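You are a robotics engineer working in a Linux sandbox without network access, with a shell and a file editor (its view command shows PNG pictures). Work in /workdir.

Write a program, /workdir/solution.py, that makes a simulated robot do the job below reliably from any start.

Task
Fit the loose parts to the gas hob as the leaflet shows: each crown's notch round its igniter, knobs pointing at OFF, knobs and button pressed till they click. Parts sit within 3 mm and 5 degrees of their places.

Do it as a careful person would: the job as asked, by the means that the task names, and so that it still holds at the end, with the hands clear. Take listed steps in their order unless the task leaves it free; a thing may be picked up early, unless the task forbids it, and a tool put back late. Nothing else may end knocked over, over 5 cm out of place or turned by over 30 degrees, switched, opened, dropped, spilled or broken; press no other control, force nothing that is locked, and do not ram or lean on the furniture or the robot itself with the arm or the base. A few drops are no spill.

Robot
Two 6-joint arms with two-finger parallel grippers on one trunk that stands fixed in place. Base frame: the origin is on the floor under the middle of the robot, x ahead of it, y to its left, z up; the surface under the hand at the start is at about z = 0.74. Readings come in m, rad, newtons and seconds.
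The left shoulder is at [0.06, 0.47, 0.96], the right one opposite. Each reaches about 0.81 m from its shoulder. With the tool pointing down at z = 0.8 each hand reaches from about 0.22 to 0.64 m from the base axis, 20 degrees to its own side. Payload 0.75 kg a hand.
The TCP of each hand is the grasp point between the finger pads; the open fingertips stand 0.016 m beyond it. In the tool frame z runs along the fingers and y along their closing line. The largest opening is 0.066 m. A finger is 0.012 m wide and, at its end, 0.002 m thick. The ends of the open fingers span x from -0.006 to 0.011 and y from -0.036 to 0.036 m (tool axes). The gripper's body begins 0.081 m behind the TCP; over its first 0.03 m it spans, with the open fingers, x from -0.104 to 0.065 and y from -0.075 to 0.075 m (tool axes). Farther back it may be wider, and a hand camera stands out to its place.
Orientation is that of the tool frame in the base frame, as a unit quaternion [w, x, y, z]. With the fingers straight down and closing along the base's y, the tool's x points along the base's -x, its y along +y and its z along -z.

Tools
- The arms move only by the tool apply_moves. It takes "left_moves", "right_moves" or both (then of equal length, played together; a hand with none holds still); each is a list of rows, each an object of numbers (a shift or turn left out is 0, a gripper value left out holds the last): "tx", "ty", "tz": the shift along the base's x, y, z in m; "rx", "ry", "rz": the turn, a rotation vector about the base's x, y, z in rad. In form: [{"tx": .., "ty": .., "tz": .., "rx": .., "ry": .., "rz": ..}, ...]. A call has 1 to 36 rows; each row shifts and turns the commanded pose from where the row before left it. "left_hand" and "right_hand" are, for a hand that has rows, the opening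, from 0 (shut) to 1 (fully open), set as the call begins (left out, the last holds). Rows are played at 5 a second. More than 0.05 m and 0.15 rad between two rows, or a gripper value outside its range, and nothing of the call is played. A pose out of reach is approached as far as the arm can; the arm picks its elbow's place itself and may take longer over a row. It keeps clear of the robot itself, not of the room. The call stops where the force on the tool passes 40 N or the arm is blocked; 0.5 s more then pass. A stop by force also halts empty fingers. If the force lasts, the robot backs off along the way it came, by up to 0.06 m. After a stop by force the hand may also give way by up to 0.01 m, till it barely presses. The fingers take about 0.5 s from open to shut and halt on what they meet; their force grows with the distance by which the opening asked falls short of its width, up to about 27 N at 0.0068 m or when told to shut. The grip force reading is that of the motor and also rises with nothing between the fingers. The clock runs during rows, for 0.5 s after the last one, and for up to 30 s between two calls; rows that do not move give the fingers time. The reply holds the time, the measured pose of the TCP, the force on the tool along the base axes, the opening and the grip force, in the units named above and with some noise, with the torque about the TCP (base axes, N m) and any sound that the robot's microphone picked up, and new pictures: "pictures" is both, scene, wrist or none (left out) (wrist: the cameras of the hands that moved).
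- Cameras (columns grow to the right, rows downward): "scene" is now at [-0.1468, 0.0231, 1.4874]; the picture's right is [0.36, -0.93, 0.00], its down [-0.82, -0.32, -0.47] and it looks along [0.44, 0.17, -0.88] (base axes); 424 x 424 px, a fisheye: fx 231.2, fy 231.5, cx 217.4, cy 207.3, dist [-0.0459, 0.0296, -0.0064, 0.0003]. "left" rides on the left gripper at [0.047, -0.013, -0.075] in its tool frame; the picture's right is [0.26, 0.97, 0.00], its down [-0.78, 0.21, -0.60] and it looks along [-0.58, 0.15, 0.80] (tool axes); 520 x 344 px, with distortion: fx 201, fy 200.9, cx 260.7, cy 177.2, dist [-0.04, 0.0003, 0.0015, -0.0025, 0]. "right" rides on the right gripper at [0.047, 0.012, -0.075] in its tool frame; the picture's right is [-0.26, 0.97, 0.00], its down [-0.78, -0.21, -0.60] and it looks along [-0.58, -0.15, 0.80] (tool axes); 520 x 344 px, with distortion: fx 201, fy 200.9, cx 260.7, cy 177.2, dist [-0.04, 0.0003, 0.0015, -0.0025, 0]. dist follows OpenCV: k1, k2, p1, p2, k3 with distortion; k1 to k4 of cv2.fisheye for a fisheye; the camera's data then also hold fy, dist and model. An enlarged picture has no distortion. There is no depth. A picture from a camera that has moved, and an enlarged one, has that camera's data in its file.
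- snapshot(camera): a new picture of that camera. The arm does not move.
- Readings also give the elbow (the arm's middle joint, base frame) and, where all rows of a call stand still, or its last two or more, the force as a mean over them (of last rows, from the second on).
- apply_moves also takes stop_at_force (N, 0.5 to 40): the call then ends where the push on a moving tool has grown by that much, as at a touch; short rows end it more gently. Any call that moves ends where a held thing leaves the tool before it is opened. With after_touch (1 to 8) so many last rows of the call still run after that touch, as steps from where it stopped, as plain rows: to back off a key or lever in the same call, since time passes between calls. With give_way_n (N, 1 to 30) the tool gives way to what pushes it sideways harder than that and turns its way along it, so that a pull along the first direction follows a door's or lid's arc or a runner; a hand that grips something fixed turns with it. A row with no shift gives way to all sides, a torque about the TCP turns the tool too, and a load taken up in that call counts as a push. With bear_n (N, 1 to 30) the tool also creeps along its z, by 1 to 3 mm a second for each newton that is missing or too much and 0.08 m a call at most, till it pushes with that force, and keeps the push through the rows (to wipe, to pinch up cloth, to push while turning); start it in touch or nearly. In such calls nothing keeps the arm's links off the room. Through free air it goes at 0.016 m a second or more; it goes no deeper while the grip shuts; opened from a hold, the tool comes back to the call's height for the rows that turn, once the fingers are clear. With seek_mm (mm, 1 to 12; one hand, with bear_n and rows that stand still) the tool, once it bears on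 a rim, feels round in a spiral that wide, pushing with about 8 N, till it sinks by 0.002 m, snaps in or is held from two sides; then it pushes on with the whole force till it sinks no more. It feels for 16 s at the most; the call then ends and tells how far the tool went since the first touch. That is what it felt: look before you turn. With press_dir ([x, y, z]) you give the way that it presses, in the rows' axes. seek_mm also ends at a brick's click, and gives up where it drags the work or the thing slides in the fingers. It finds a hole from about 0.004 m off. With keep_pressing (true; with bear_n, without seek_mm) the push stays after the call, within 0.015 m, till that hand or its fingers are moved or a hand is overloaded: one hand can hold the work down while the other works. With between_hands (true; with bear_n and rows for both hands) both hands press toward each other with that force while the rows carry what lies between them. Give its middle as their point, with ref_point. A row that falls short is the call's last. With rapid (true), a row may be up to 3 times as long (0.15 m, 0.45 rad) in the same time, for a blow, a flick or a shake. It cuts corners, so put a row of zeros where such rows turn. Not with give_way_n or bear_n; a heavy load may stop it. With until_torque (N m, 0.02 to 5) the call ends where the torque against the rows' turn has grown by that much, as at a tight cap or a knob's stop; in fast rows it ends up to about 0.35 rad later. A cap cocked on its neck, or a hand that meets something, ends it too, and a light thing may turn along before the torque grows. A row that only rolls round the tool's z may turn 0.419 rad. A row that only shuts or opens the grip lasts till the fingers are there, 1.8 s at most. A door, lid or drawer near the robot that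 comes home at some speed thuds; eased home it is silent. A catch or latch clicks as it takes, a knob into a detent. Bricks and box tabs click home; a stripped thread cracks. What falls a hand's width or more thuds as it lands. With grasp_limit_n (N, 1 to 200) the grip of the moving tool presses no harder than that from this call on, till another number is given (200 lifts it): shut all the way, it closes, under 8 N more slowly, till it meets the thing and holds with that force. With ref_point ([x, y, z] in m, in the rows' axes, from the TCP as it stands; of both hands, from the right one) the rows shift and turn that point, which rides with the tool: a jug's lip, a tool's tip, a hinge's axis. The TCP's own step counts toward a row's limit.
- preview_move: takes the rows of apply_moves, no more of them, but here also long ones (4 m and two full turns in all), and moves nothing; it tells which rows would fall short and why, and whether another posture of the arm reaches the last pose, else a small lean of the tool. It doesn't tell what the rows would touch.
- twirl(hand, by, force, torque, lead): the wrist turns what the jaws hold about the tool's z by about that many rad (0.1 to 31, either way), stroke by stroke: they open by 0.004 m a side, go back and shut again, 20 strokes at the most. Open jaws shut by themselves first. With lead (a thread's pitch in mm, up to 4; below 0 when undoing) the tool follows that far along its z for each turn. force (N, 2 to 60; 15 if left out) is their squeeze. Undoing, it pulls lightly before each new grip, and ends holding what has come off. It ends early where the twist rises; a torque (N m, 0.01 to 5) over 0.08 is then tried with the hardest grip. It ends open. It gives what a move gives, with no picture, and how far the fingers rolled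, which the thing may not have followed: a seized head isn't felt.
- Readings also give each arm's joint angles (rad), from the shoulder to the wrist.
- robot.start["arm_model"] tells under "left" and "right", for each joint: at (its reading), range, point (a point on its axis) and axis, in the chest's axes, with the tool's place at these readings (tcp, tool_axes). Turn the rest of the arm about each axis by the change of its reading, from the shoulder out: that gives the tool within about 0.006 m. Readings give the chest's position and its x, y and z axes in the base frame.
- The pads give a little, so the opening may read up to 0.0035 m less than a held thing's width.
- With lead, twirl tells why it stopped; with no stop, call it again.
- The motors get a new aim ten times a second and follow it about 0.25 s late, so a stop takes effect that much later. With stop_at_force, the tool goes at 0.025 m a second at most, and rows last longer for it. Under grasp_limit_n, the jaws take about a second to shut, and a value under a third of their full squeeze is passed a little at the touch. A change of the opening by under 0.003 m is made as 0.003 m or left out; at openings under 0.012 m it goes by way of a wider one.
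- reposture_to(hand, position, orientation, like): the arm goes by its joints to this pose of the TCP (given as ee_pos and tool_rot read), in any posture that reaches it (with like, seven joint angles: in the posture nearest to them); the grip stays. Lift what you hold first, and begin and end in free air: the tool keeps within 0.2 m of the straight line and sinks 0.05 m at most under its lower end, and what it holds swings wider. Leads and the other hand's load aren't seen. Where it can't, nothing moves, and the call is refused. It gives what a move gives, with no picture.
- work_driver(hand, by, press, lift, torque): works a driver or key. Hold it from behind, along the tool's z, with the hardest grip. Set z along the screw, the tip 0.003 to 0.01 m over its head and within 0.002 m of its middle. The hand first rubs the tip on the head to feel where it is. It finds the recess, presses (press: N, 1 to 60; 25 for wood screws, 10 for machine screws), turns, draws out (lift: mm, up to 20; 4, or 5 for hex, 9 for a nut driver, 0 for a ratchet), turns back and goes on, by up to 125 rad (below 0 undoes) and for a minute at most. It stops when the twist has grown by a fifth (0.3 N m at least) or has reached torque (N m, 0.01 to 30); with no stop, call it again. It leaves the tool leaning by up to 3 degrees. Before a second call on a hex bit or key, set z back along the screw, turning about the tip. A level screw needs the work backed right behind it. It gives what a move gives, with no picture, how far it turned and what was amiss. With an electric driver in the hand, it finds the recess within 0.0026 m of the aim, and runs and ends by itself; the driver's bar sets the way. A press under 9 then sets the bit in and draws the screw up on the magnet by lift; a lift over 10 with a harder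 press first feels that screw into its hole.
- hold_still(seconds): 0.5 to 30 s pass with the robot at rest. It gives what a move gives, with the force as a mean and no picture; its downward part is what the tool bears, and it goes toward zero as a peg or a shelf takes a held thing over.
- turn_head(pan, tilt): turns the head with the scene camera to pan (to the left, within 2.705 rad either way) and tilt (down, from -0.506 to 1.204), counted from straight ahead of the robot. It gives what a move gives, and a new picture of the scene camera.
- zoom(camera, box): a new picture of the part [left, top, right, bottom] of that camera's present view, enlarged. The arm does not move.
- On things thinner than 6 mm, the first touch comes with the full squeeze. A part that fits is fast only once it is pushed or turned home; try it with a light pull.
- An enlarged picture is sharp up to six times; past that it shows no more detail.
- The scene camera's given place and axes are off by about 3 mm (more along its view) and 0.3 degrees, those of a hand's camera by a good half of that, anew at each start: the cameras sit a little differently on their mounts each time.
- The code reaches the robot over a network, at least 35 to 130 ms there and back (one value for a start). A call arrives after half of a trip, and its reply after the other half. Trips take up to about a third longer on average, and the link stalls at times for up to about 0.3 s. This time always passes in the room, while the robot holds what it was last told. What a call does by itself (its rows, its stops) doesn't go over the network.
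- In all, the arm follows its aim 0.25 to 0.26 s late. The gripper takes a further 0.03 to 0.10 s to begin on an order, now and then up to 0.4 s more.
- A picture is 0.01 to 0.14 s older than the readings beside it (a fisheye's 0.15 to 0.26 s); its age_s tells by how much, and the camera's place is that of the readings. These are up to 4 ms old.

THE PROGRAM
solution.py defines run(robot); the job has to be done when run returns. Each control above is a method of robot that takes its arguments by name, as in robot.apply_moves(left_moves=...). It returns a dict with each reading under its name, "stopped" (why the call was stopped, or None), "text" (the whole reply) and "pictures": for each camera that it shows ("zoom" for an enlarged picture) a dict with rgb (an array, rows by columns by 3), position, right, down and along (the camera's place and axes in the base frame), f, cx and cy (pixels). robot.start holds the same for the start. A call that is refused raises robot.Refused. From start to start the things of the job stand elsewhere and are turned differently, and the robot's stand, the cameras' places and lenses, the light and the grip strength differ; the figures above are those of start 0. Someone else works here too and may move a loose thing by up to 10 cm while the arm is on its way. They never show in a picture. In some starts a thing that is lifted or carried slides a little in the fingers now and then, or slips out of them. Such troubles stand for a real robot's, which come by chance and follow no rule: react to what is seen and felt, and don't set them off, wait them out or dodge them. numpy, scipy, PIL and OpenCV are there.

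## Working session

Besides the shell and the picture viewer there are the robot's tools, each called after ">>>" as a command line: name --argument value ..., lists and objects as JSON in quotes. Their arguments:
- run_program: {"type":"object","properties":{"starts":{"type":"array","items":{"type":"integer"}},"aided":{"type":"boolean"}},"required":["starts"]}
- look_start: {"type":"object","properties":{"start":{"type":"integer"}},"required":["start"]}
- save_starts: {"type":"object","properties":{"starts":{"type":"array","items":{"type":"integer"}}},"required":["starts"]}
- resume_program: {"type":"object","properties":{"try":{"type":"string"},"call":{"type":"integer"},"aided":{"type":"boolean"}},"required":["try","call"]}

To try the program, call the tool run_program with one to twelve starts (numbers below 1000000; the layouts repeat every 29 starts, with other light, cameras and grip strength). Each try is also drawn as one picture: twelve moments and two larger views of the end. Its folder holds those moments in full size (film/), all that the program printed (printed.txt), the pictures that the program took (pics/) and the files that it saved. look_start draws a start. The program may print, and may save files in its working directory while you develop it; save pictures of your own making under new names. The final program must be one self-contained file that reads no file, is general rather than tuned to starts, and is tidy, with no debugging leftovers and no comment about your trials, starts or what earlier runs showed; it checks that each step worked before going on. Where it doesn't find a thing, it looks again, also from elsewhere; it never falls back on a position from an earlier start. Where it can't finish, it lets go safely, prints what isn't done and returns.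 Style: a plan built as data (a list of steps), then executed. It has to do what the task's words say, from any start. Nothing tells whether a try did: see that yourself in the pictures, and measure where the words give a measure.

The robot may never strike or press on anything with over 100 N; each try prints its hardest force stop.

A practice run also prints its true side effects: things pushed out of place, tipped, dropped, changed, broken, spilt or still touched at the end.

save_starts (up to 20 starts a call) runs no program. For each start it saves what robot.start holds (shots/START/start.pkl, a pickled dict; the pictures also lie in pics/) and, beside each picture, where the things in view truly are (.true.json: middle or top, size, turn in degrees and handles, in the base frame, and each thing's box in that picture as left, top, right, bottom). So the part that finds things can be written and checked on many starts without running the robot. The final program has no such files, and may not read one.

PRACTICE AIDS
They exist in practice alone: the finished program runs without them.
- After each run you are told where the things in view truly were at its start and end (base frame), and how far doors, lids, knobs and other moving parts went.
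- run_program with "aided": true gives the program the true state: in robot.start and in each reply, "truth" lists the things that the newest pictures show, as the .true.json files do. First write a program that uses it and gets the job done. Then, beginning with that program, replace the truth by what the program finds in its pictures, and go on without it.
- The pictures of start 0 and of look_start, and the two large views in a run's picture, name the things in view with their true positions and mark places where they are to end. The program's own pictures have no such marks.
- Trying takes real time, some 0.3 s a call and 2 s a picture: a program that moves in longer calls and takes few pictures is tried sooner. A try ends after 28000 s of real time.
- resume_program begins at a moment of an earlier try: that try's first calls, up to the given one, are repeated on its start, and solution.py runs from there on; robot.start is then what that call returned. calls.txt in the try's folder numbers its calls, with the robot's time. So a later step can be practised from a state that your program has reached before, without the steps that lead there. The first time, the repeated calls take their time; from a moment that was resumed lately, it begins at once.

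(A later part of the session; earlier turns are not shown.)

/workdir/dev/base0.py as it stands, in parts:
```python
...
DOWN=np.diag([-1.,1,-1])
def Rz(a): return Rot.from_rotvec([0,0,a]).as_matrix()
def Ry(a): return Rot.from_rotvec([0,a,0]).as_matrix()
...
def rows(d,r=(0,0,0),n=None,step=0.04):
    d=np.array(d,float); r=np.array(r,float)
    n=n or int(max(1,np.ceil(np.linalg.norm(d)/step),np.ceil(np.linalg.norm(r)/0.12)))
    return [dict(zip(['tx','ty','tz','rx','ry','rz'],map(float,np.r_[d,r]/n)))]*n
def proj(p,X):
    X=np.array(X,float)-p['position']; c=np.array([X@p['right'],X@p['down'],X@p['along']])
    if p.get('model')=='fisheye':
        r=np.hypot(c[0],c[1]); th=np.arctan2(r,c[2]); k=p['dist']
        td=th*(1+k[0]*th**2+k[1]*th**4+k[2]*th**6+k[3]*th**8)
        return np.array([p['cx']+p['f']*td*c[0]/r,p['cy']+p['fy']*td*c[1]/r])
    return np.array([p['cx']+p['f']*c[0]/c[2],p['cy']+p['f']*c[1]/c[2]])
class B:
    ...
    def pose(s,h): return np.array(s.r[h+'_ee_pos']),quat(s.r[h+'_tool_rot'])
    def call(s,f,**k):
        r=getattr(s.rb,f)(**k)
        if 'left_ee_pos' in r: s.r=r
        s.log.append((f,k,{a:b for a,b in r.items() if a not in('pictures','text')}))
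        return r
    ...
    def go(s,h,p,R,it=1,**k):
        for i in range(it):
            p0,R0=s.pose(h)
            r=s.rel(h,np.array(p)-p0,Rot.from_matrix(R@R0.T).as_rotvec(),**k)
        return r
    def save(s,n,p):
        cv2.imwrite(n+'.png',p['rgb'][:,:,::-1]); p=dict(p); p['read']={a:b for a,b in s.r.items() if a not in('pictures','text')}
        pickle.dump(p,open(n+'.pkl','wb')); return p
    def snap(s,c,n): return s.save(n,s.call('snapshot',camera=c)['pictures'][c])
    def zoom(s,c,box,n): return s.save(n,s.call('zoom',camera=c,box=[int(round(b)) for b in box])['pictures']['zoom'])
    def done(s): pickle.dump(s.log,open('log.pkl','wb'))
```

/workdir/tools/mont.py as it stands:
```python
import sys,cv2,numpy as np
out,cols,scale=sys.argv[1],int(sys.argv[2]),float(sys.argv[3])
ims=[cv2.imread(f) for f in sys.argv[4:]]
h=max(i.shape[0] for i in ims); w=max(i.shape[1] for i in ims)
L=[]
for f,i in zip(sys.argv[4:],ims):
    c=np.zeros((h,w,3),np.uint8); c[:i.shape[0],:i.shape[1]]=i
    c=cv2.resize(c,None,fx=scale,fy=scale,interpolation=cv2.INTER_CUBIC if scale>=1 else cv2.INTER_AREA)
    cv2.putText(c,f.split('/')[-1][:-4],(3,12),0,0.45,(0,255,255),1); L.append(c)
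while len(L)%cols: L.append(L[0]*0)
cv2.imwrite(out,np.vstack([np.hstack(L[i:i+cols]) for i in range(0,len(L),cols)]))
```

View /workdir/view/a.png

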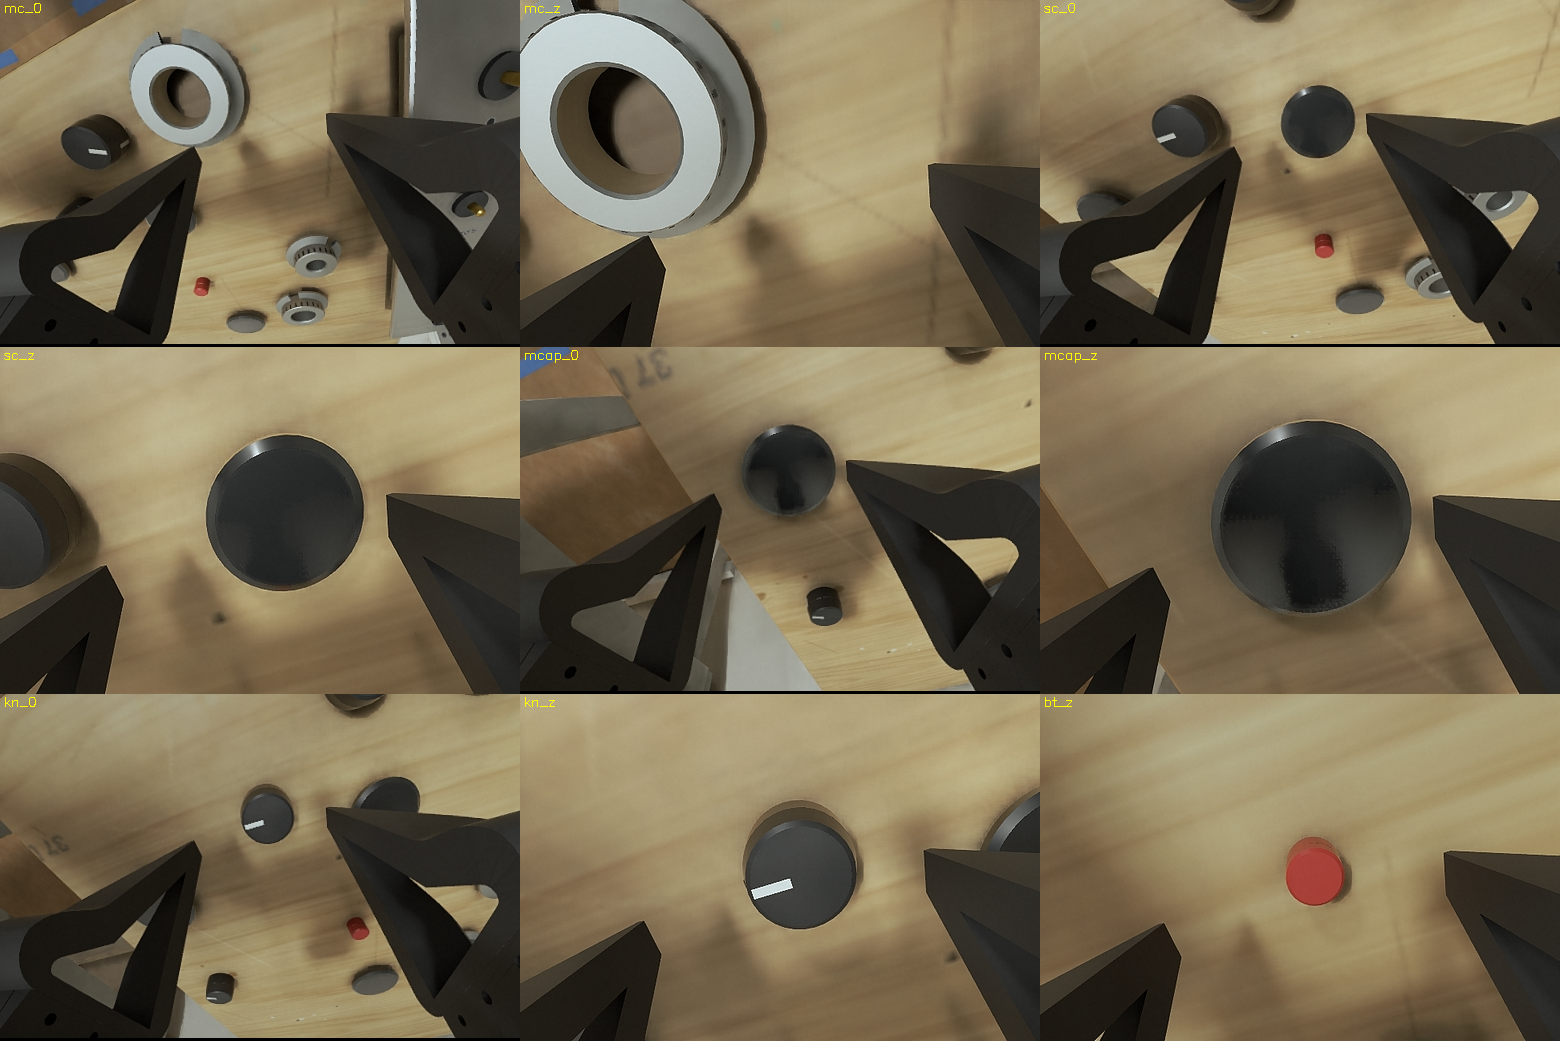

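View /workdir/view/b.png

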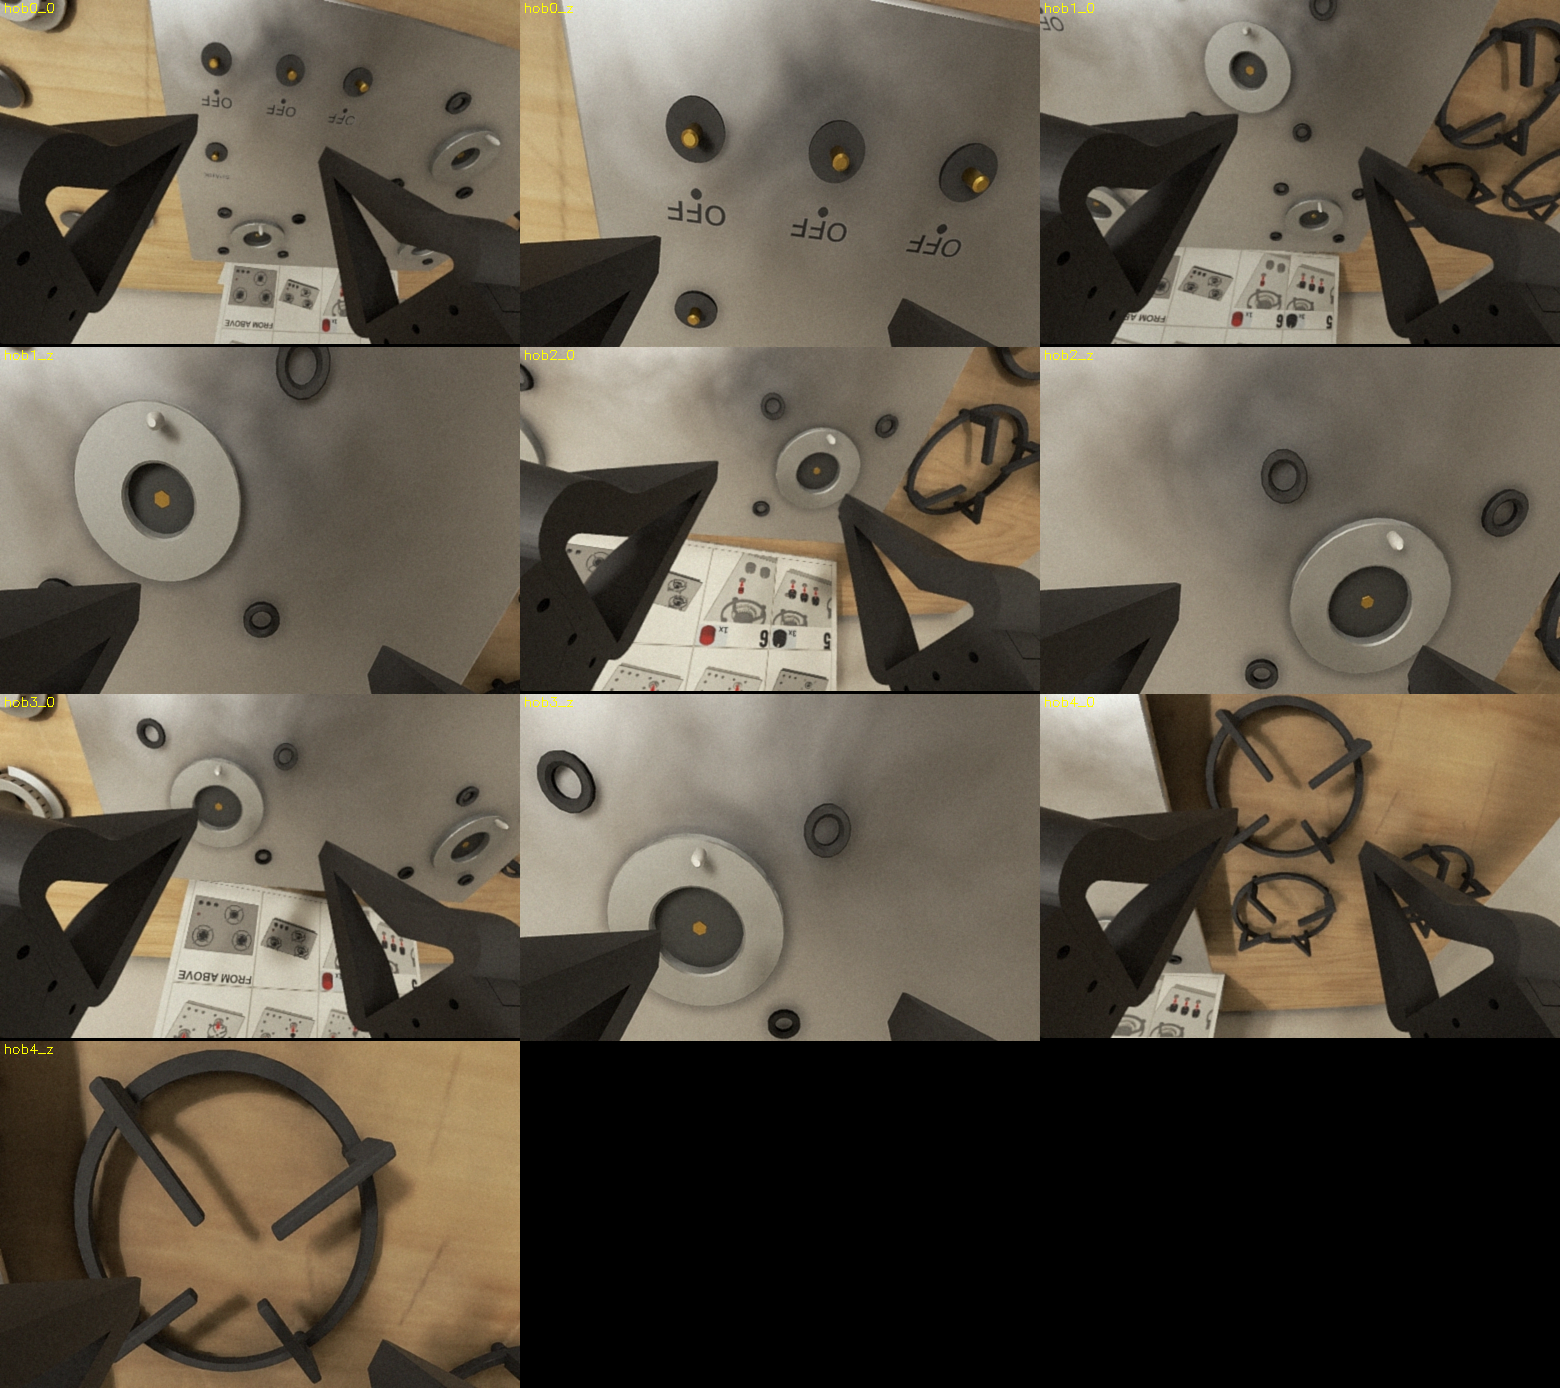

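```bash
cd /workdir; cat > dev/kin0.py <<'E'
import numpy as np,pickle
from scipy.spatial.transform import Rotation as Rot
np.set_printoptions(precision=4,suppress=True,linewidth=170)
def quat(q): return Rot.from_quat([q[1],q[2],q[3],q[0]]).as_matrix()
def fk(m,q):
    R=np.eye(3); t=np.zeros(3); ax=[];pt=[]
    for a,p,q0,qi in zip(m['axis'],m['point'],m['at'],q):
        a=np.array(a); p=np.array(p)
        if np.linalg.norm(a)<.5: continue
        a=a/np.linalg.norm(a)
        ax.append(R@a); pt.append(R@p+t+[0,0,.96])
        Ri=Rot.from_rotvec(a*(qi-q0)).as_matrix()
        t=t+R@(p-Ri@p); R=R@Ri
    P=R@np.array(m['tcp'])+t+[0,0,.96]; RR=R@np.array(m['tool_axes']).T
    J=np.array([np.r_[np.cross(a,P-p),a] for a,p in zip(ax,pt)]).T
    return P,RR,J,ax,pt
if __name__=='__main__':
  for s in [0,1,2,3]:
    M=pickle.load(open(f'shots/{s}/start.pkl','rb'))['arm_model']
    for h in M:
        P,R,J,ax,pt=fk(M[h],[0]*7)
        print(s,h,P,R.round(4).tolist()); 
        if s==0: print(np.c_[ax,pt])
  M=pickle.load(open(f'shots/0/start.pkl','rb'))['arm_model']
  L=pickle.load(open('runs/006_start0/log.pkl','rb'))
  for f,k,r in L[:60:4]:
    if 'left_ee_pos' in r:
        for h in M:
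          if h+'_moves' in k:
            P,R,J,_,_=fk(M[h],r[h+'_joint angles'])
            print(h,r[h+'_ee_pos'],((P-r[h+'_ee_pos'])*1000).round(1),np.degrees(Rot.from_matrix(R@quat(r[h+'_tool_rot']).T).as_rotvec()).round(2))
  print(L[0][2].keys()); print(L[1][2].keys(),L[3][2].keys(),L[4][2].keys())
E
python3 dev/kin0.py
```

```text
0 left [0.1195 0.47   1.7597] [[1.0, 0.0007, -0.0008], [-0.0007, 1.0, -0.0], [0.0008, 0.0, 1.0]]
[[ 0.      0.     -1.      0.06    0.47    0.912 ]
 [-0.0001  1.      0.      0.06    0.47    0.96  ]
 [-0.0001  1.      0.      0.1195  0.4701  1.26  ]
 [-0.0001  0.     -1.      0.1196  0.47    1.46  ]
 [-0.0001  1.      0.      0.1196  0.47    1.56  ]
 [-0.      0.     -1.      0.1195  0.47    1.6647]]
0 right [ 0.1196 -0.47    1.7597] [[1.0, -0.0007, -0.0007], [0.0007, 1.0, -0.0001], [0.0006, 0.0001, 1.0]]
[[ 0.      0.      1.      0.06   -0.47    0.9119]
 [-0.      1.      0.      0.06   -0.47    0.96  ]
 [-0.      1.     -0.      0.1196 -0.4699  1.2599]
 [ 0.0001  0.      1.      0.1196 -0.47    1.46  ]
 [ 0.      1.      0.      0.1196 -0.47    1.5599]
 [ 0.0001 -0.0001  1.      0.1196 -0.47    1.6648]]
1 left [0.1196 0.47   1.7598] [[1.0, 0.0009, -0.0007], [-0.0008, 1.0, -0.0001], [0.0008, 0.0001, 1.0]]
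1 right [ 0.1194 -0.4701  1.7597] [[1.0, -0.001, -0.0007], [0.001, 1.0, 0.0], [0.0007, 0.0, 1.0]]
2 left [0.1194 0.4699 1.7598] [[1.0, 0.0008, -0.0009], [-0.0009, 1.0, 0.0], [0.0009, -0.0, 1.0]]
2 right [ 0.1194 -0.47    1.7597] [[1.0, -0.0009, -0.0007], [0.0009, 1.0, 0.0001], [0.0008, -0.0001, 1.0]]
3 left [0.1194 0.47   1.7597] [[1.0, 0.0009, -0.0008], [-0.0009, 1.0, 0.0], [0.0008, -0.0001, 1.0]]
3 right [ 0.1195 -0.4701  1.7597] [[1.0, -0.0005, -0.0007], [0.0006, 1.0, -0.0001], [0.0007, 0.0, 1.0]]
left [0.3004, 0.4013, 1.0027] [ 0.  -0.5  0.6] [-0.05 -0.13 -0.04]
right [0.3582, -0.124, 0.8134] [-0.4  0.2  0.1] [-0.    0.07  0.03]
right [0.3571, -0.1278, 0.8503] [-0.4 -0.2 -0.4] [-0.06  0.03  0.13]
right [0.3344, -0.2017, 0.812] [-0.1 -0.1  0.2] [-0.02 -0.04 -0.04]
right [0.3263, -0.2065, 0.8598] [ 0.4 -0.3  0.1] [ 0.05  0.04 -0.05]
left [0.3172, 0.1544, 0.8799] [-0.   0.2 -0.2] [ 0.   -0.01  0.08]
left [0.3647, 0.3972, 0.8887] [-0.3  0.2 -0.1] [-0.06 -0.04 -0.09]
left [0.4911, 0.3996, 0.8905] [ 0.1  0.4 -0.6] [-0.03  0.08 -0.  ]
left [0.5012, 0.2022, 0.8879] [0.3 0.  0.4] [ 0.04 -0.1  -0.11]
left [0.3375, 0.6293, 0.8741] [-0.1 -0.2 -0.5] [-0.01  0.03 -0.02]
left [0.4001, 0.3076, 0.8989] [-0.2  0.3 -0.2] [ 0.05  0.11 -0.01]
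left [0.4038, 0.2991, 0.9005] [-0.2  0.1 -0. ] [-0.    0.06 -0.03]
dict_keys(['stopped', 'clock', 'left_ee_pos', 'left_tool_rot', 'left_ft_force', 'left_ft_torque', 'left_grip_width', 'left_finger_force', 'left_joint angles', 'left_elbow', 'right_ee_pos', 'right_tool_rot', 'right_ft_force', 'right_ft_torque', 'right_grip_width', 'right_finger_force', 'right_joint angles', 'right_elbow', "left joints allow a turn about the tool's z of", 'chest position', 'chest axes', 'head pan, tilt', 'truth'])
dict_keys(['stopped', 'clock', 'left_ee_pos', 'left_tool_rot', 'left_ft_force', 'left_ft_torque', 'left_grip_width', 'left_finger_force', 'left_joint angles', 'left_elbow', 'right_ee_pos', 'right_tool_rot', 'right_ft_force', 'right_ft_torque', 'right_grip_width', 'right_finger_force', 'right_joint angles', 'right_elbow', "right joints allow a turn about the tool's z of", 'chest position', 'chest axes', 'head pan, tilt', 'truth']) dict_keys(['stopped', 'clock', 'left_ee_pos', 'left_tool_rot', 'left_ft_force', 'left_ft_torque', 'left_grip_width', 'left_finger_force', 'left_joint angles', 'left_elbow', 'right_ee_pos', 'right_tool_rot', 'right_ft_force', 'right_ft_torque', 'right_grip_width', 'right_finger_force', 'right_joint angles', 'right_elbow', "right joints allow a turn about the tool's z of", 'chest position', 'chest axes', 'head pan, tilt', 'truth']) dict_keys(['stopped', 'taken', 'truth'])
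```

```bash
cd /workdir
cat > dev/e2.py <<'E'
def run(robot):
    b=B(robot); t0=time.time()
    T=robot.start['truth']
    hob=np.array([t['centre'] for t in T if t['name']=='gas hob'][0])
    pl,_=b.pose('left'); pr,_=b.pose('right')
    b.call('apply_moves',left_moves=rows(np.array([0.25,0.47,1.12])-pl,n=16),right_moves=rows(np.array([0.25,-0.47,1.12])-pr,n=16))
    b.call('apply_moves',left_moves=rows([-0.19,0.19,0],[0,0,1.57],n=14),right_moves=rows([-0.19,-0.19,0],[0,0,-1.57],n=14))
    print(b.r['left_joint angles'],b.r['right_joint angles'])
    def look(c,w,n):
        p=b.sc; u=proj(p,c); return b.zoom('scene',[u[0]-w,u[1]-w,u[0]+w,u[1]+w],n)
    b.sc=b.save('sc0',b.call('turn_head',pan=0.35,tilt=0.85)['pictures']['scene'])
    look([0.46,hob[1],0.77],75,'s_hob')
    for i,(dx,dy) in enumerate([(.09,.13),(.09,-.13),(-.09,.13),(-.09,-.13)]): look(hob+[dx,dy,0],36,'s_hob%d'%i)
    look([0.46,hob[1]-0.5,0.75],75,'s_parts')
    look([0.46,hob[1]+0.48,0.75],55,'s_sup')
    b.call('apply_moves',left_moves=rows([0.19,-0.19,0],[0,0,-1.57],n=14))
    k=0
    for dx,dy,z,yaw,tilt in [(-.1,-.15,.95,0,0),(-.1,-.15,.88,-.9,0),(-.1,-.15,.88,-.9,.5),(-.1,-.15,.88,.6,0),(-.1,.1,.88,0,0),(-.1,.1,.88,-1.2,0),(-.1,.1,.88,1.2,0),(-.1,.1,.88,0,.5),(.08,.13,.88,0,0),(.08,.13,.88,0,.5),(.06,-.1,.88,-.5,.5),(0,0,.88,-.4,0.1),(0,0,.98,-.4,0.1),(-.1,-.1,.86,-.9,.2),(-.1,-.1,.86,2.2,0)]:
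        b.go('left',[hob[0]+dx,hob[1]+dy,z],Rz(yaw)@Ry(-tilt)@DOWN,extra=2)
        b.snap('left','h%02d_0'%k); b.zoom('left',[100,0,420,212],'h%02d_z'%k); k+=1
    print(time.time()-t0)
    b.done()
E
cat dev/base0.py dev/e2.py > solution.py
```

```text
(no output)
```

>>> run_program --starts '[0,2,6,7,13]' --aided true

```text
start 0: the program ran to its end; ended at 57 s after 56 calls; force stops 0; side effects: none; picture: runs/007_start0/film.png
truly, at the start (base frame, m): medium burner crown middle [0.565, -0.045, 0.751], turned -83.0 degrees; medium burner cap middle [0.379, -0.324, 0.746], turned -61.0 degrees; pan support middle [0.342, 0.635, 0.763], turned -93.0 degrees; medium burner crown middle [0.296, -0.009, 0.751], turned -101.0 degrees; medium burner cap middle [0.594, -0.14, 0.746], turned -74.0 degrees; pan support middle [0.513, 0.645, 0.763], turned -98.0 degrees; small burner crown middle [0.455, -0.009, 0.751], turned -142.0 degrees; small burner cap middle [0.358, -0.126, 0.746], turned -170.0 degrees; pan support middle [0.456, 0.842, 0.763], turned 156.0 degrees; hob knob middle [0.274, -0.134, 0.752], turned -26.0 degrees; hob knob middle [0.331, -0.204, 0.752], turned 177.0 degrees; hob knob middle [0.524, -0.334, 0.752], turned 150.0 degrees; spark button cap middle [0.475, -0.154, 0.748], turned 39.0 degrees; gas hob middle [0.44, 0.3, 0.773], turned -90.0 degrees
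truly, at the end (base frame, m): medium burner crown middle [0.565, -0.045, 0.751], turned -83.0 degrees; medium burner cap middle [0.379, -0.324, 0.746], turned -61.0 degrees; pan support middle [0.342, 0.635, 0.763], turned -93.0 degrees; medium burner crown middle [0.296, -0.009, 0.751], turned -101.0 degrees; medium burner cap middle [0.594, -0.14, 0.746], turned -74.0 degrees; pan support middle [0.513, 0.645, 0.763], turned -98.0 degrees; small burner crown middle [0.455, -0.009, 0.751], turned -142.0 degrees; small burner cap middle [0.358, -0.126, 0.746], turned -170.0 degrees; pan support middle [0.456, 0.842, 0.763], turned 156.0 degrees; hob knob middle [0.274, -0.134, 0.752], turned -26.0 degrees; hob knob middle [0.331, -0.204, 0.752], turned 177.0 degrees; hob knob middle [0.524, -0.334, 0.752], turned 150.0 degrees; gas hob middle [0.44, 0.3, 0.773], turned -90.0 degrees
[-1.581, -0.531, 0.0, 1.855, 0.002, 1.834, -0.021] [-1.566, -0.529, 0.0, 1.857, 0.002, 1.831, -0.002]
45.82660627365112

start 2: the program ran to its end; ended at 56 s after 56 calls; force stops 0; side effects: none; picture: runs/007_start2/film.png
truly, at the start (base frame, m): medium burner crown middle [0.517, 0.073, 0.751], turned 71.0 degrees; medium burner cap middle [0.682, -0.108, 0.746], turned -143.0 degrees; pan support middle [0.345, 0.773, 0.763], turned -96.0 degrees; medium burner crown middle [0.31, 0.054, 0.751], turned -150.0 degrees; medium burner cap middle [0.541, -0.077, 0.746], turned -131.0 degrees; pan support middle [0.582, 0.757, 0.763], turned -71.0 degrees; small burner crown middle [0.408, 0.032, 0.751], turned -92.0 degrees; small burner cap middle [0.422, -0.164, 0.746], turned 1.0 degrees; pan support middle [0.423, 0.948, 0.763], turned 179.0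 degrees; hob knob middle [0.278, -0.118, 0.752], turned 172.0 degrees; hob knob middle [0.423, -0.231, 0.752], turned -169.0 degrees; hob knob middle [0.386, -0.071, 0.752], turned -7.0 degrees; spark button cap middle [0.29, -0.211, 0.748], turned -165.0 degrees; gas hob middle [0.44, 0.4, 0.773], turned -90.0 degrees
truly, at the end (base frame, m): medium burner crown middle [0.517, 0.073, 0.751], turned 71.0 degrees; medium burner cap middle [0.682, -0.108, 0.746], turned -143.0 degrees; pan support middle [0.345, 0.773, 0.763], turned -96.0 degrees; medium burner crown middle [0.31, 0.054, 0.751], turned -150.0 degrees; medium burner cap middle [0.541, -0.077, 0.746], turned -131.0 degrees; pan support middle [0.582, 0.757, 0.763], turned -71.0 degrees; small burner crown middle [0.408, 0.032, 0.751], turned -92.0 degrees; small burner cap middle [0.422, -0.164, 0.746], turned 1.0 degrees; pan support middle [0.423, 0.948, 0.763], turned 179.0 degrees; hob knob middle [0.278, -0.118, 0.752], turned 172.0 degrees; hob knob middle [0.423, -0.231, 0.752], turned -169.0 degrees; hob knob middle [0.386, -0.071, 0.752], turned -7.0 degrees; gas hob middle [0.44, 0.4, 0.773], turned -90.0 degrees; gas hob leaflet middle [0.753, 0.388, 0.873], turned -94.0 degrees
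[-1.569, -0.531, 0.0, 1.855, 0.002, 1.834, -0.009] [-1.571, -0.532, 0.0, 1.852, 0.003, 1.838, -0.01]
45.351438999176025

start 6: the program ran to its end; ended at 61 s after 56 calls; force stops 0; side effects: none; picture: runs/007_start6/film.png
truly, at the start (base frame, m): medium burner crown middle [0.67, 0.136, 0.751], turned -46.0 degrees; medium burner cap middle [0.587, -0.127, 0.746], turned 65.0 degrees; pan support middle [0.291, 0.744, 0.763], turned -94.0 degrees; medium burner crown middle [0.302, 0.067, 0.751], turned -2.0 degrees; medium burner cap middle [0.411, -0.053, 0.746], turned 10.0 degrees; pan support middle [0.541, 0.766, 0.763], turned -97.0 degrees; small burner crown middle [0.435, 0.073, 0.751], turned -152.0 degrees; small burner cap middle [0.234, -0.099, 0.746], turned 123.0 degrees; pan support middle [0.349, 0.915, 0.763], turned 174.0 degrees; hob knob middle [0.409, -0.196, 0.752], turned 30.0 degrees; hob knob middle [0.263, -0.008, 0.752], turned -90.0 degrees; hob knob middle [0.564, 0.016, 0.752], turned 128.0 degrees; spark button cap middle [0.25, -0.16, 0.748], turned 23.0 degrees; gas hob middle [0.39, 0.4, 0.773], turned -90.0 degrees
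truly, at the end (base frame, m): medium burner crown middle [0.67, 0.136, 0.751], turned -46.0 degrees; medium burner cap middle [0.587, -0.127, 0.746], turned 65.0 degrees; pan support middle [0.291, 0.744, 0.763], turned -94.0 degrees; medium burner crown middle [0.302, 0.067, 0.751], turned -2.0 degrees; medium burner cap middle [0.411, -0.053, 0.746], turned 10.0 degrees; pan support middle [0.541, 0.766, 0.763], turned -97.0 degrees; small burner crown middle [0.435, 0.073, 0.751], turned -152.0 degrees; small burner cap middle [0.234, -0.099, 0.746], turned 123.0 degrees; pan support middle [0.349, 0.915, 0.763], turned 174.0 degrees; hob knob middle [0.409, -0.196, 0.752], turned 30.0 degrees; hob knob middle [0.263, -0.008, 0.752], turned -90.0 degrees; hob knob middle [0.564, 0.016, 0.752], turned 128.0 degrees; gas hob middle [0.39, 0.4, 0.773], turned -90.0 degrees
[-1.567, -0.531, 0.0, 1.859, 0.0, 1.833, -0.007] [-1.576, -0.534, 0.0, 1.852, 0.007, 1.836, -0.014]
49.16885423660278

start 7: the program ran to its end; ended at 62 s after 56 calls; force stops 0; side effects: none; picture: runs/007_start7/film.png
truly, at the start (base frame, m): medium burner crown middle [0.612, -0.088, 0.751], turned 161.0 degrees; medium burner cap middle [0.487, -0.209, 0.746], turned 95.0 degrees; pan support middle [0.386, 0.594, 0.763], turned -92.0 degrees; medium burner crown middle [0.324, -0.083, 0.751], turned 105.0 degrees; medium burner cap middle [0.336, -0.265, 0.746], turned 77.0 degrees; small burner crown middle [0.447, -0.061, 0.751], turned -87.0 degrees; small burner cap middle [0.542, -0.343, 0.746], turned -10.0 degrees; pan support middle [0.428, 0.803, 0.763], turned -8.0 degrees; hob knob middle [0.389, -0.18, 0.752], turned 157.0 degrees; hob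 knob middle [0.415, -0.255, 0.752], turned -120.0 degrees; hob knob middle [0.394, -0.383, 0.752], turned 36.0 degrees; spark button cap middle [0.593, -0.285, 0.748], turned -87.0 degrees; gas hob middle [0.49, 0.25, 0.773], turned -90.0 degrees
truly, at the end (base frame, m): medium burner crown middle [0.612, -0.088, 0.751], turned 161.0 degrees; medium burner cap middle [0.487, -0.209, 0.746], turned 95.0 degrees; pan support middle [0.386, 0.594, 0.763], turned -92.0 degrees; medium burner crown middle [0.324, -0.083, 0.751], turned 105.0 degrees; medium burner cap middle [0.336, -0.265, 0.746], turned 77.0 degrees; small burner crown middle [0.447, -0.061, 0.751], turned -87.0 degrees; small burner cap middle [0.542, -0.343, 0.746], turned -10.0 degrees; pan support middle [0.428, 0.803, 0.763], turned -8.0 degrees; hob knob middle [0.389, -0.18, 0.752], turned 157.0 degrees; hob knob middle [0.415, -0.255, 0.752], turned -120.0 degrees; hob knob middle [0.394, -0.383, 0.752], turned 36.0 degrees; gas hob middle [0.49, 0.25, 0.773], turned -90.0 degrees
[-1.585, -0.532, 0.0, 1.841, 0.007, 1.848, -0.023] [-1.567, -0.524, 0.0, 1.847, 0.003, 1.836, -0.007]
47.78364109992981

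start 13: the program ran to its end; ended at 56 s after 56 calls; force stops 0; side effects: none; picture: runs/007_start13/film.png
truly, at the start (base frame, m): medium burner crown middle [0.563, -0.024, 0.751], turned 177.0 degrees; medium burner cap middle [0.684, -0.155, 0.746], turned -39.0 degrees; pan support middle [0.38, 0.657, 0.763], turned -84.0 degrees; medium burner crown middle [0.35, -0.017, 0.751], turned -134.0 degrees; medium burner cap middle [0.447, -0.315, 0.746], turned -58.0 degrees; pan support middle [0.57, 0.643, 0.763], turned -78.0 degrees; small burner crown middle [0.468, -0.007, 0.751], turned -103.0 degrees; small burner cap middle [0.359, -0.128, 0.746], turned -14.0 degrees; pan support middle [0.44, 0.853, 0.763], turned -137.0 degrees; hob knob middle [0.308, -0.205, 0.752], turned -171.0 degrees; hob knob middle [0.427, -0.207, 0.752], turned 39.0 degrees; hob knob middle [0.511, -0.176, 0.752], turned -145.0 degrees; spark button cap middle [0.481, -0.117, 0.748], turned -44.0 degrees; gas hob middle [0.49, 0.3, 0.773], turned -90.0 degrees
truly, at the end (base frame, m): medium burner crown middle [0.563, -0.024, 0.751], turned 177.0 degrees; medium burner cap middle [0.684, -0.155, 0.746], turned -39.0 degrees; pan support middle [0.38, 0.657, 0.763], turned -84.0 degrees; medium burner crown middle [0.35, -0.017, 0.751], turned -134.0 degrees; medium burner cap middle [0.447, -0.315, 0.746], turned -58.0 degrees; pan support middle [0.57, 0.643, 0.763], turned -78.0 degrees; small burner crown middle [0.468, -0.007, 0.751], turned -103.0 degrees; small burner cap middle [0.359, -0.128, 0.746], turned -14.0 degrees; pan support middle [0.44, 0.853, 0.763], turned -137.0 degrees; hob knob middle [0.308, -0.205, 0.752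], turned -171.0 degrees; hob knob middle [0.427, -0.207, 0.752], turned 39.0 degrees; hob knob middle [0.511, -0.176, 0.752], turned -145.0 degrees; gas hob middle [0.49, 0.3, 0.773], turned -90.0 degrees
[-1.571, -0.536, 0.0, 1.857, 0.002, 1.833, -0.01] [-1.578, -0.538, 0.0, 1.862, 0.003, 1.831, -0.016]
48.22280693054199
```

```bash
cd /workdir/runs; python3 ../tools/mont.py ../view/a.png 4 1.0 007_start{2,6,7}/{sc0,s_hob,s_parts,s_sup}.png
```

```text
(no output)
```

View /workdir/view/a.png

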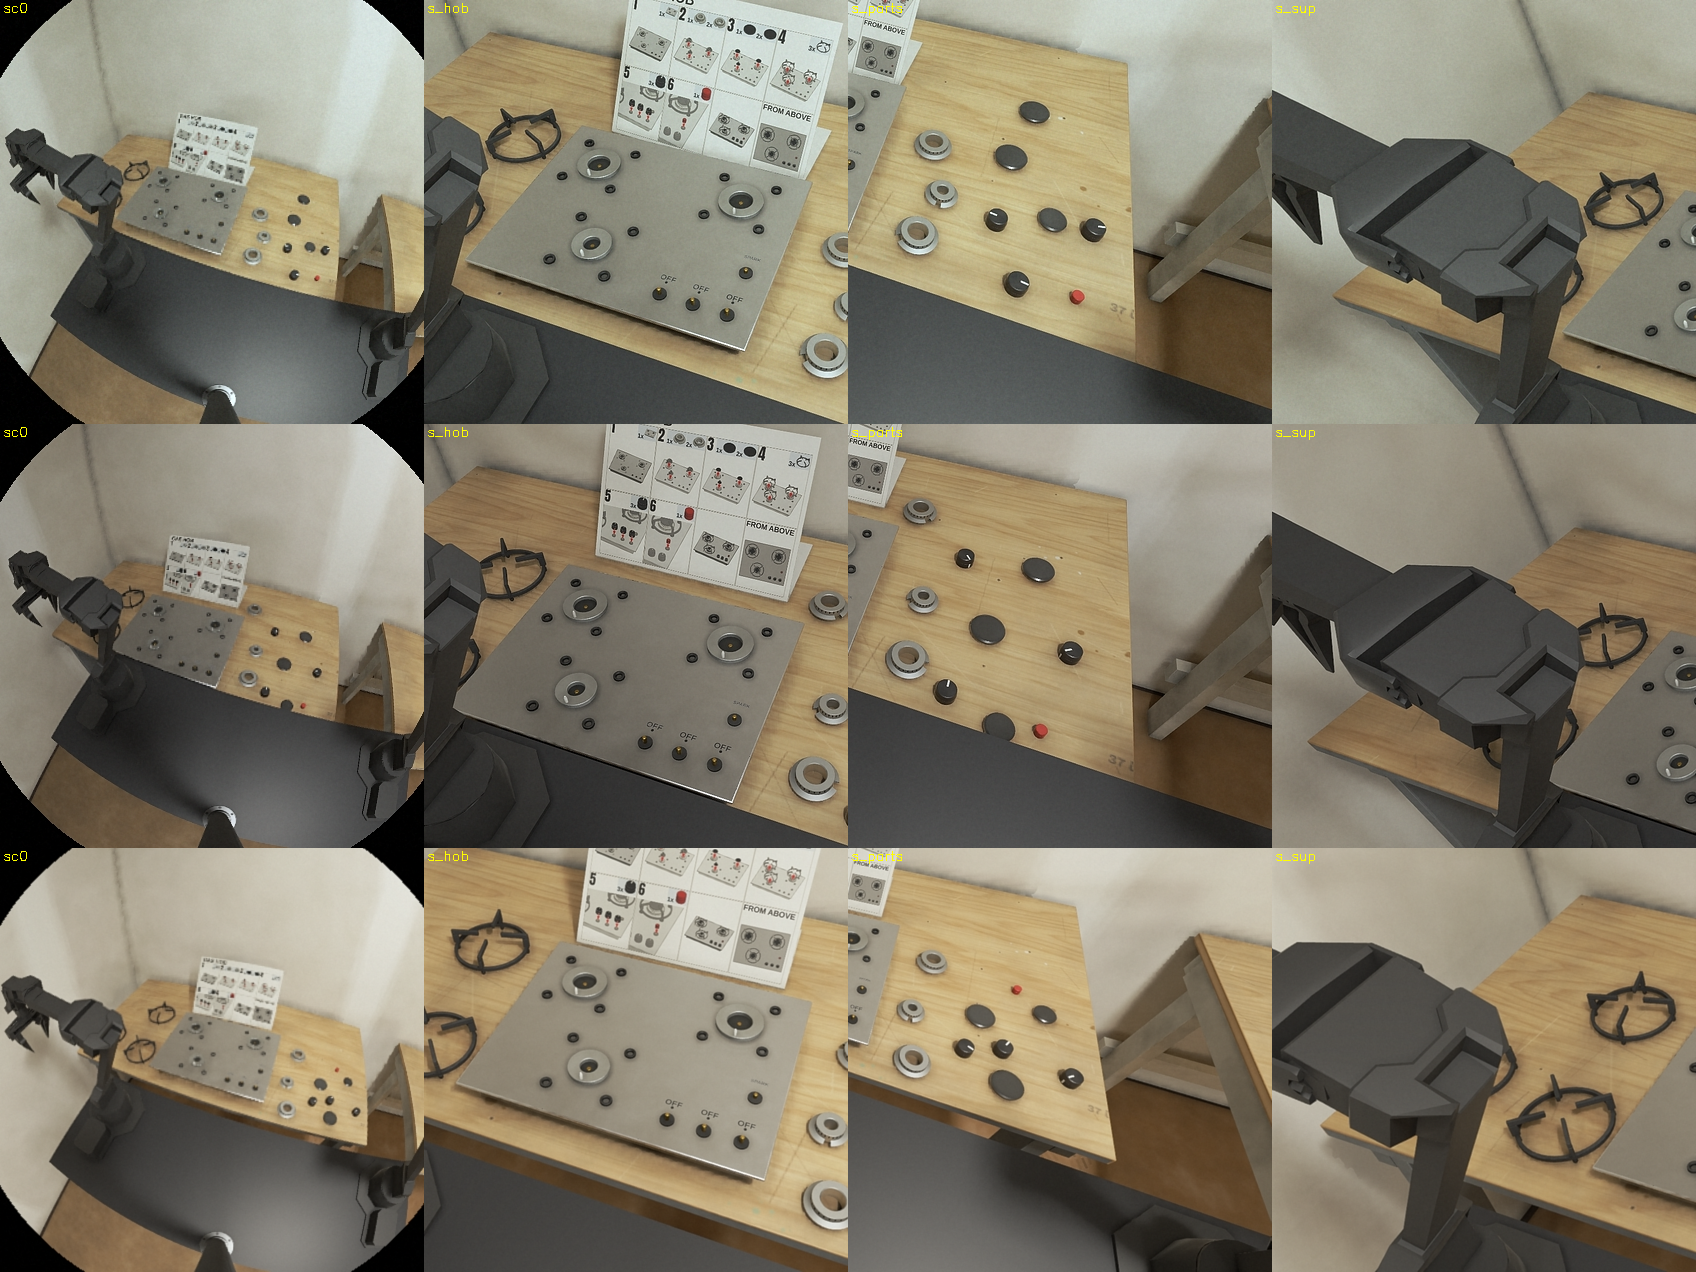

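```bash
cd /workdir; cat > dev/v0.py <<'E'
import numpy as np,cv2,pickle,glob
from scipy.spatial.transform import Rotation as Rot
from scipy.optimize import least_squares
from scipy import ndimage as ndi
np.set_printoptions(precision=4,suppress=True,linewidth=170)
def quat(q): return Rot.from_quat([q[1],q[2],q[3],q[0]]).as_matrix()
def rv(v): return Rot.from_rotvec(v).as_matrix()
def load(f): return pickle.load(open(f,'rb'))
def campose(p):
    R=np.c_[p['right'],p['down'],p['along']]; u,_,v=np.linalg.svd(R); return np.array(p['position']),u@v
def pix(p,c):
    x,y=c[...,0]/c[...,2],c[...,1]/c[...,2]
    m=p.get('model')
    if m=='fisheye':
        r=np.hypot(x,y)+1e-12; th=np.arctan(r); k=p['dist']; s=th*(1+k[0]*th**2+k[1]*th**4+k[2]*th**6+k[3]*th**8)/r; x,y=x*s,y*s
    elif m:
        k1,k2,p1,p2,k3=p['dist']; r=x*x+y*y; s=1+k1*r+k2*r*r+k3*r**3
        x,y=x*s+2*p1*x*y+p2*(r+2*x*x),y*s+p1*(r+2*y*y)+2*p2*x*y
    return np.stack([p['cx']+p['f']*x,p['cy']+p.get('fy',p['f'])*y],-1)
def proj(p,X,pose=None):
    t,R=pose or campose(p); return pix(p,(np.asarray(X)-t)@R)
def ortho(p,x0,x1,y0,y1,z,res,pose=None):
    X,Y=np.meshgrid(np.arange(x1,x0,-res),np.arange(y1,y0,-res),indexing='ij')
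    u=proj(p,np.stack([X,Y,X*0+z],-1),pose).astype(np.float32)
    return cv2.remap(p['rgb'],u[...,0],u[...,1],cv2.INTER_CUBIC)
E
cat > dev/t1.py <<'E'
from v0 import *
d='runs/007_start0/'
o=None
for n in ['s_hob']+['s_hob%d'%i for i in range(4)]:
    p=load(d+n+'.pkl'); a=ortho(p,.44-.2,.44+.2,.3-.26,.3+.26,0.785,0.0004)
    if o is None:o=a
    else:
        m=cv2.erode((a.min(2)>0).astype(np.uint8),np.ones((9,9)))>0; o[m]=a[m]
o=np.ascontiguousarray(o[:,:,::-1])
for i in range(-20,21,5):
    r=int((0.2-i*.01)/.0004); cv2.line(o,(0,r),(1300,r),(255,200,0),1); cv2.putText(o,str(i*10),(0,r-2),0,.5,(0,255,255))
for i in range(-25,26,5):
    r=int((0.26-i*.01)/.0004); cv2.line(o,(r,0),(r,1000),(255,200,0),1); cv2.putText(o,str(i*10),(r,12),0,.5,(0,255,255))
cv2.imwrite('view/a.png',o)
E
cd /workdir && PYTHONPATH=dev python3 dev/t1.py
```

```text
Traceback (most recent call last):
  File "/workdir/dev/t1.py", line 1, in <module>
    from v0 import *
  File "/workdir/dev/v0.py", line 1, in <module>
    import numpy as np,cv2,pickle,glob
ModuleNotFoundError: No module named 'cv2'
```

View /workdir/view/a.png

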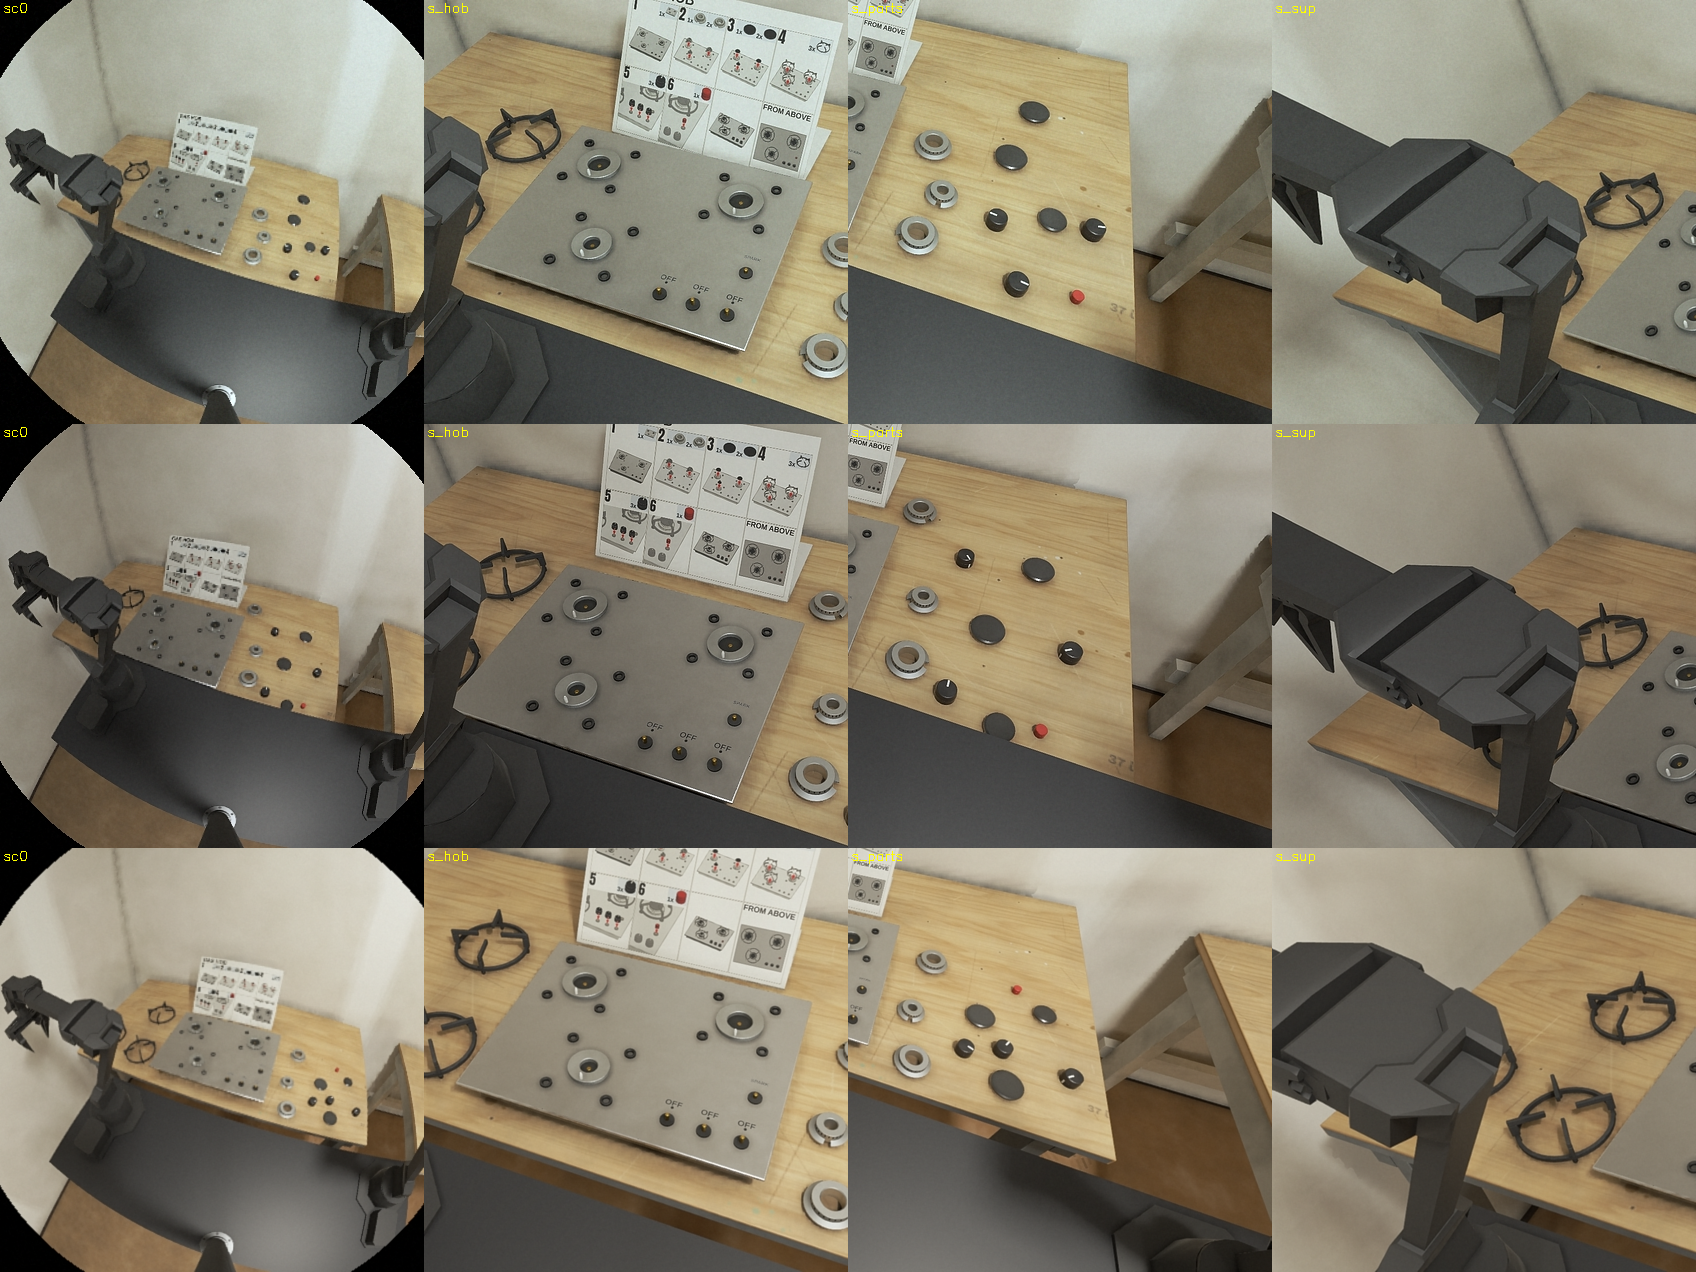

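```bash
cd /workdir && echo $PYTHONPATH && python3 dev/t1.py
```

```text
(no output)
```

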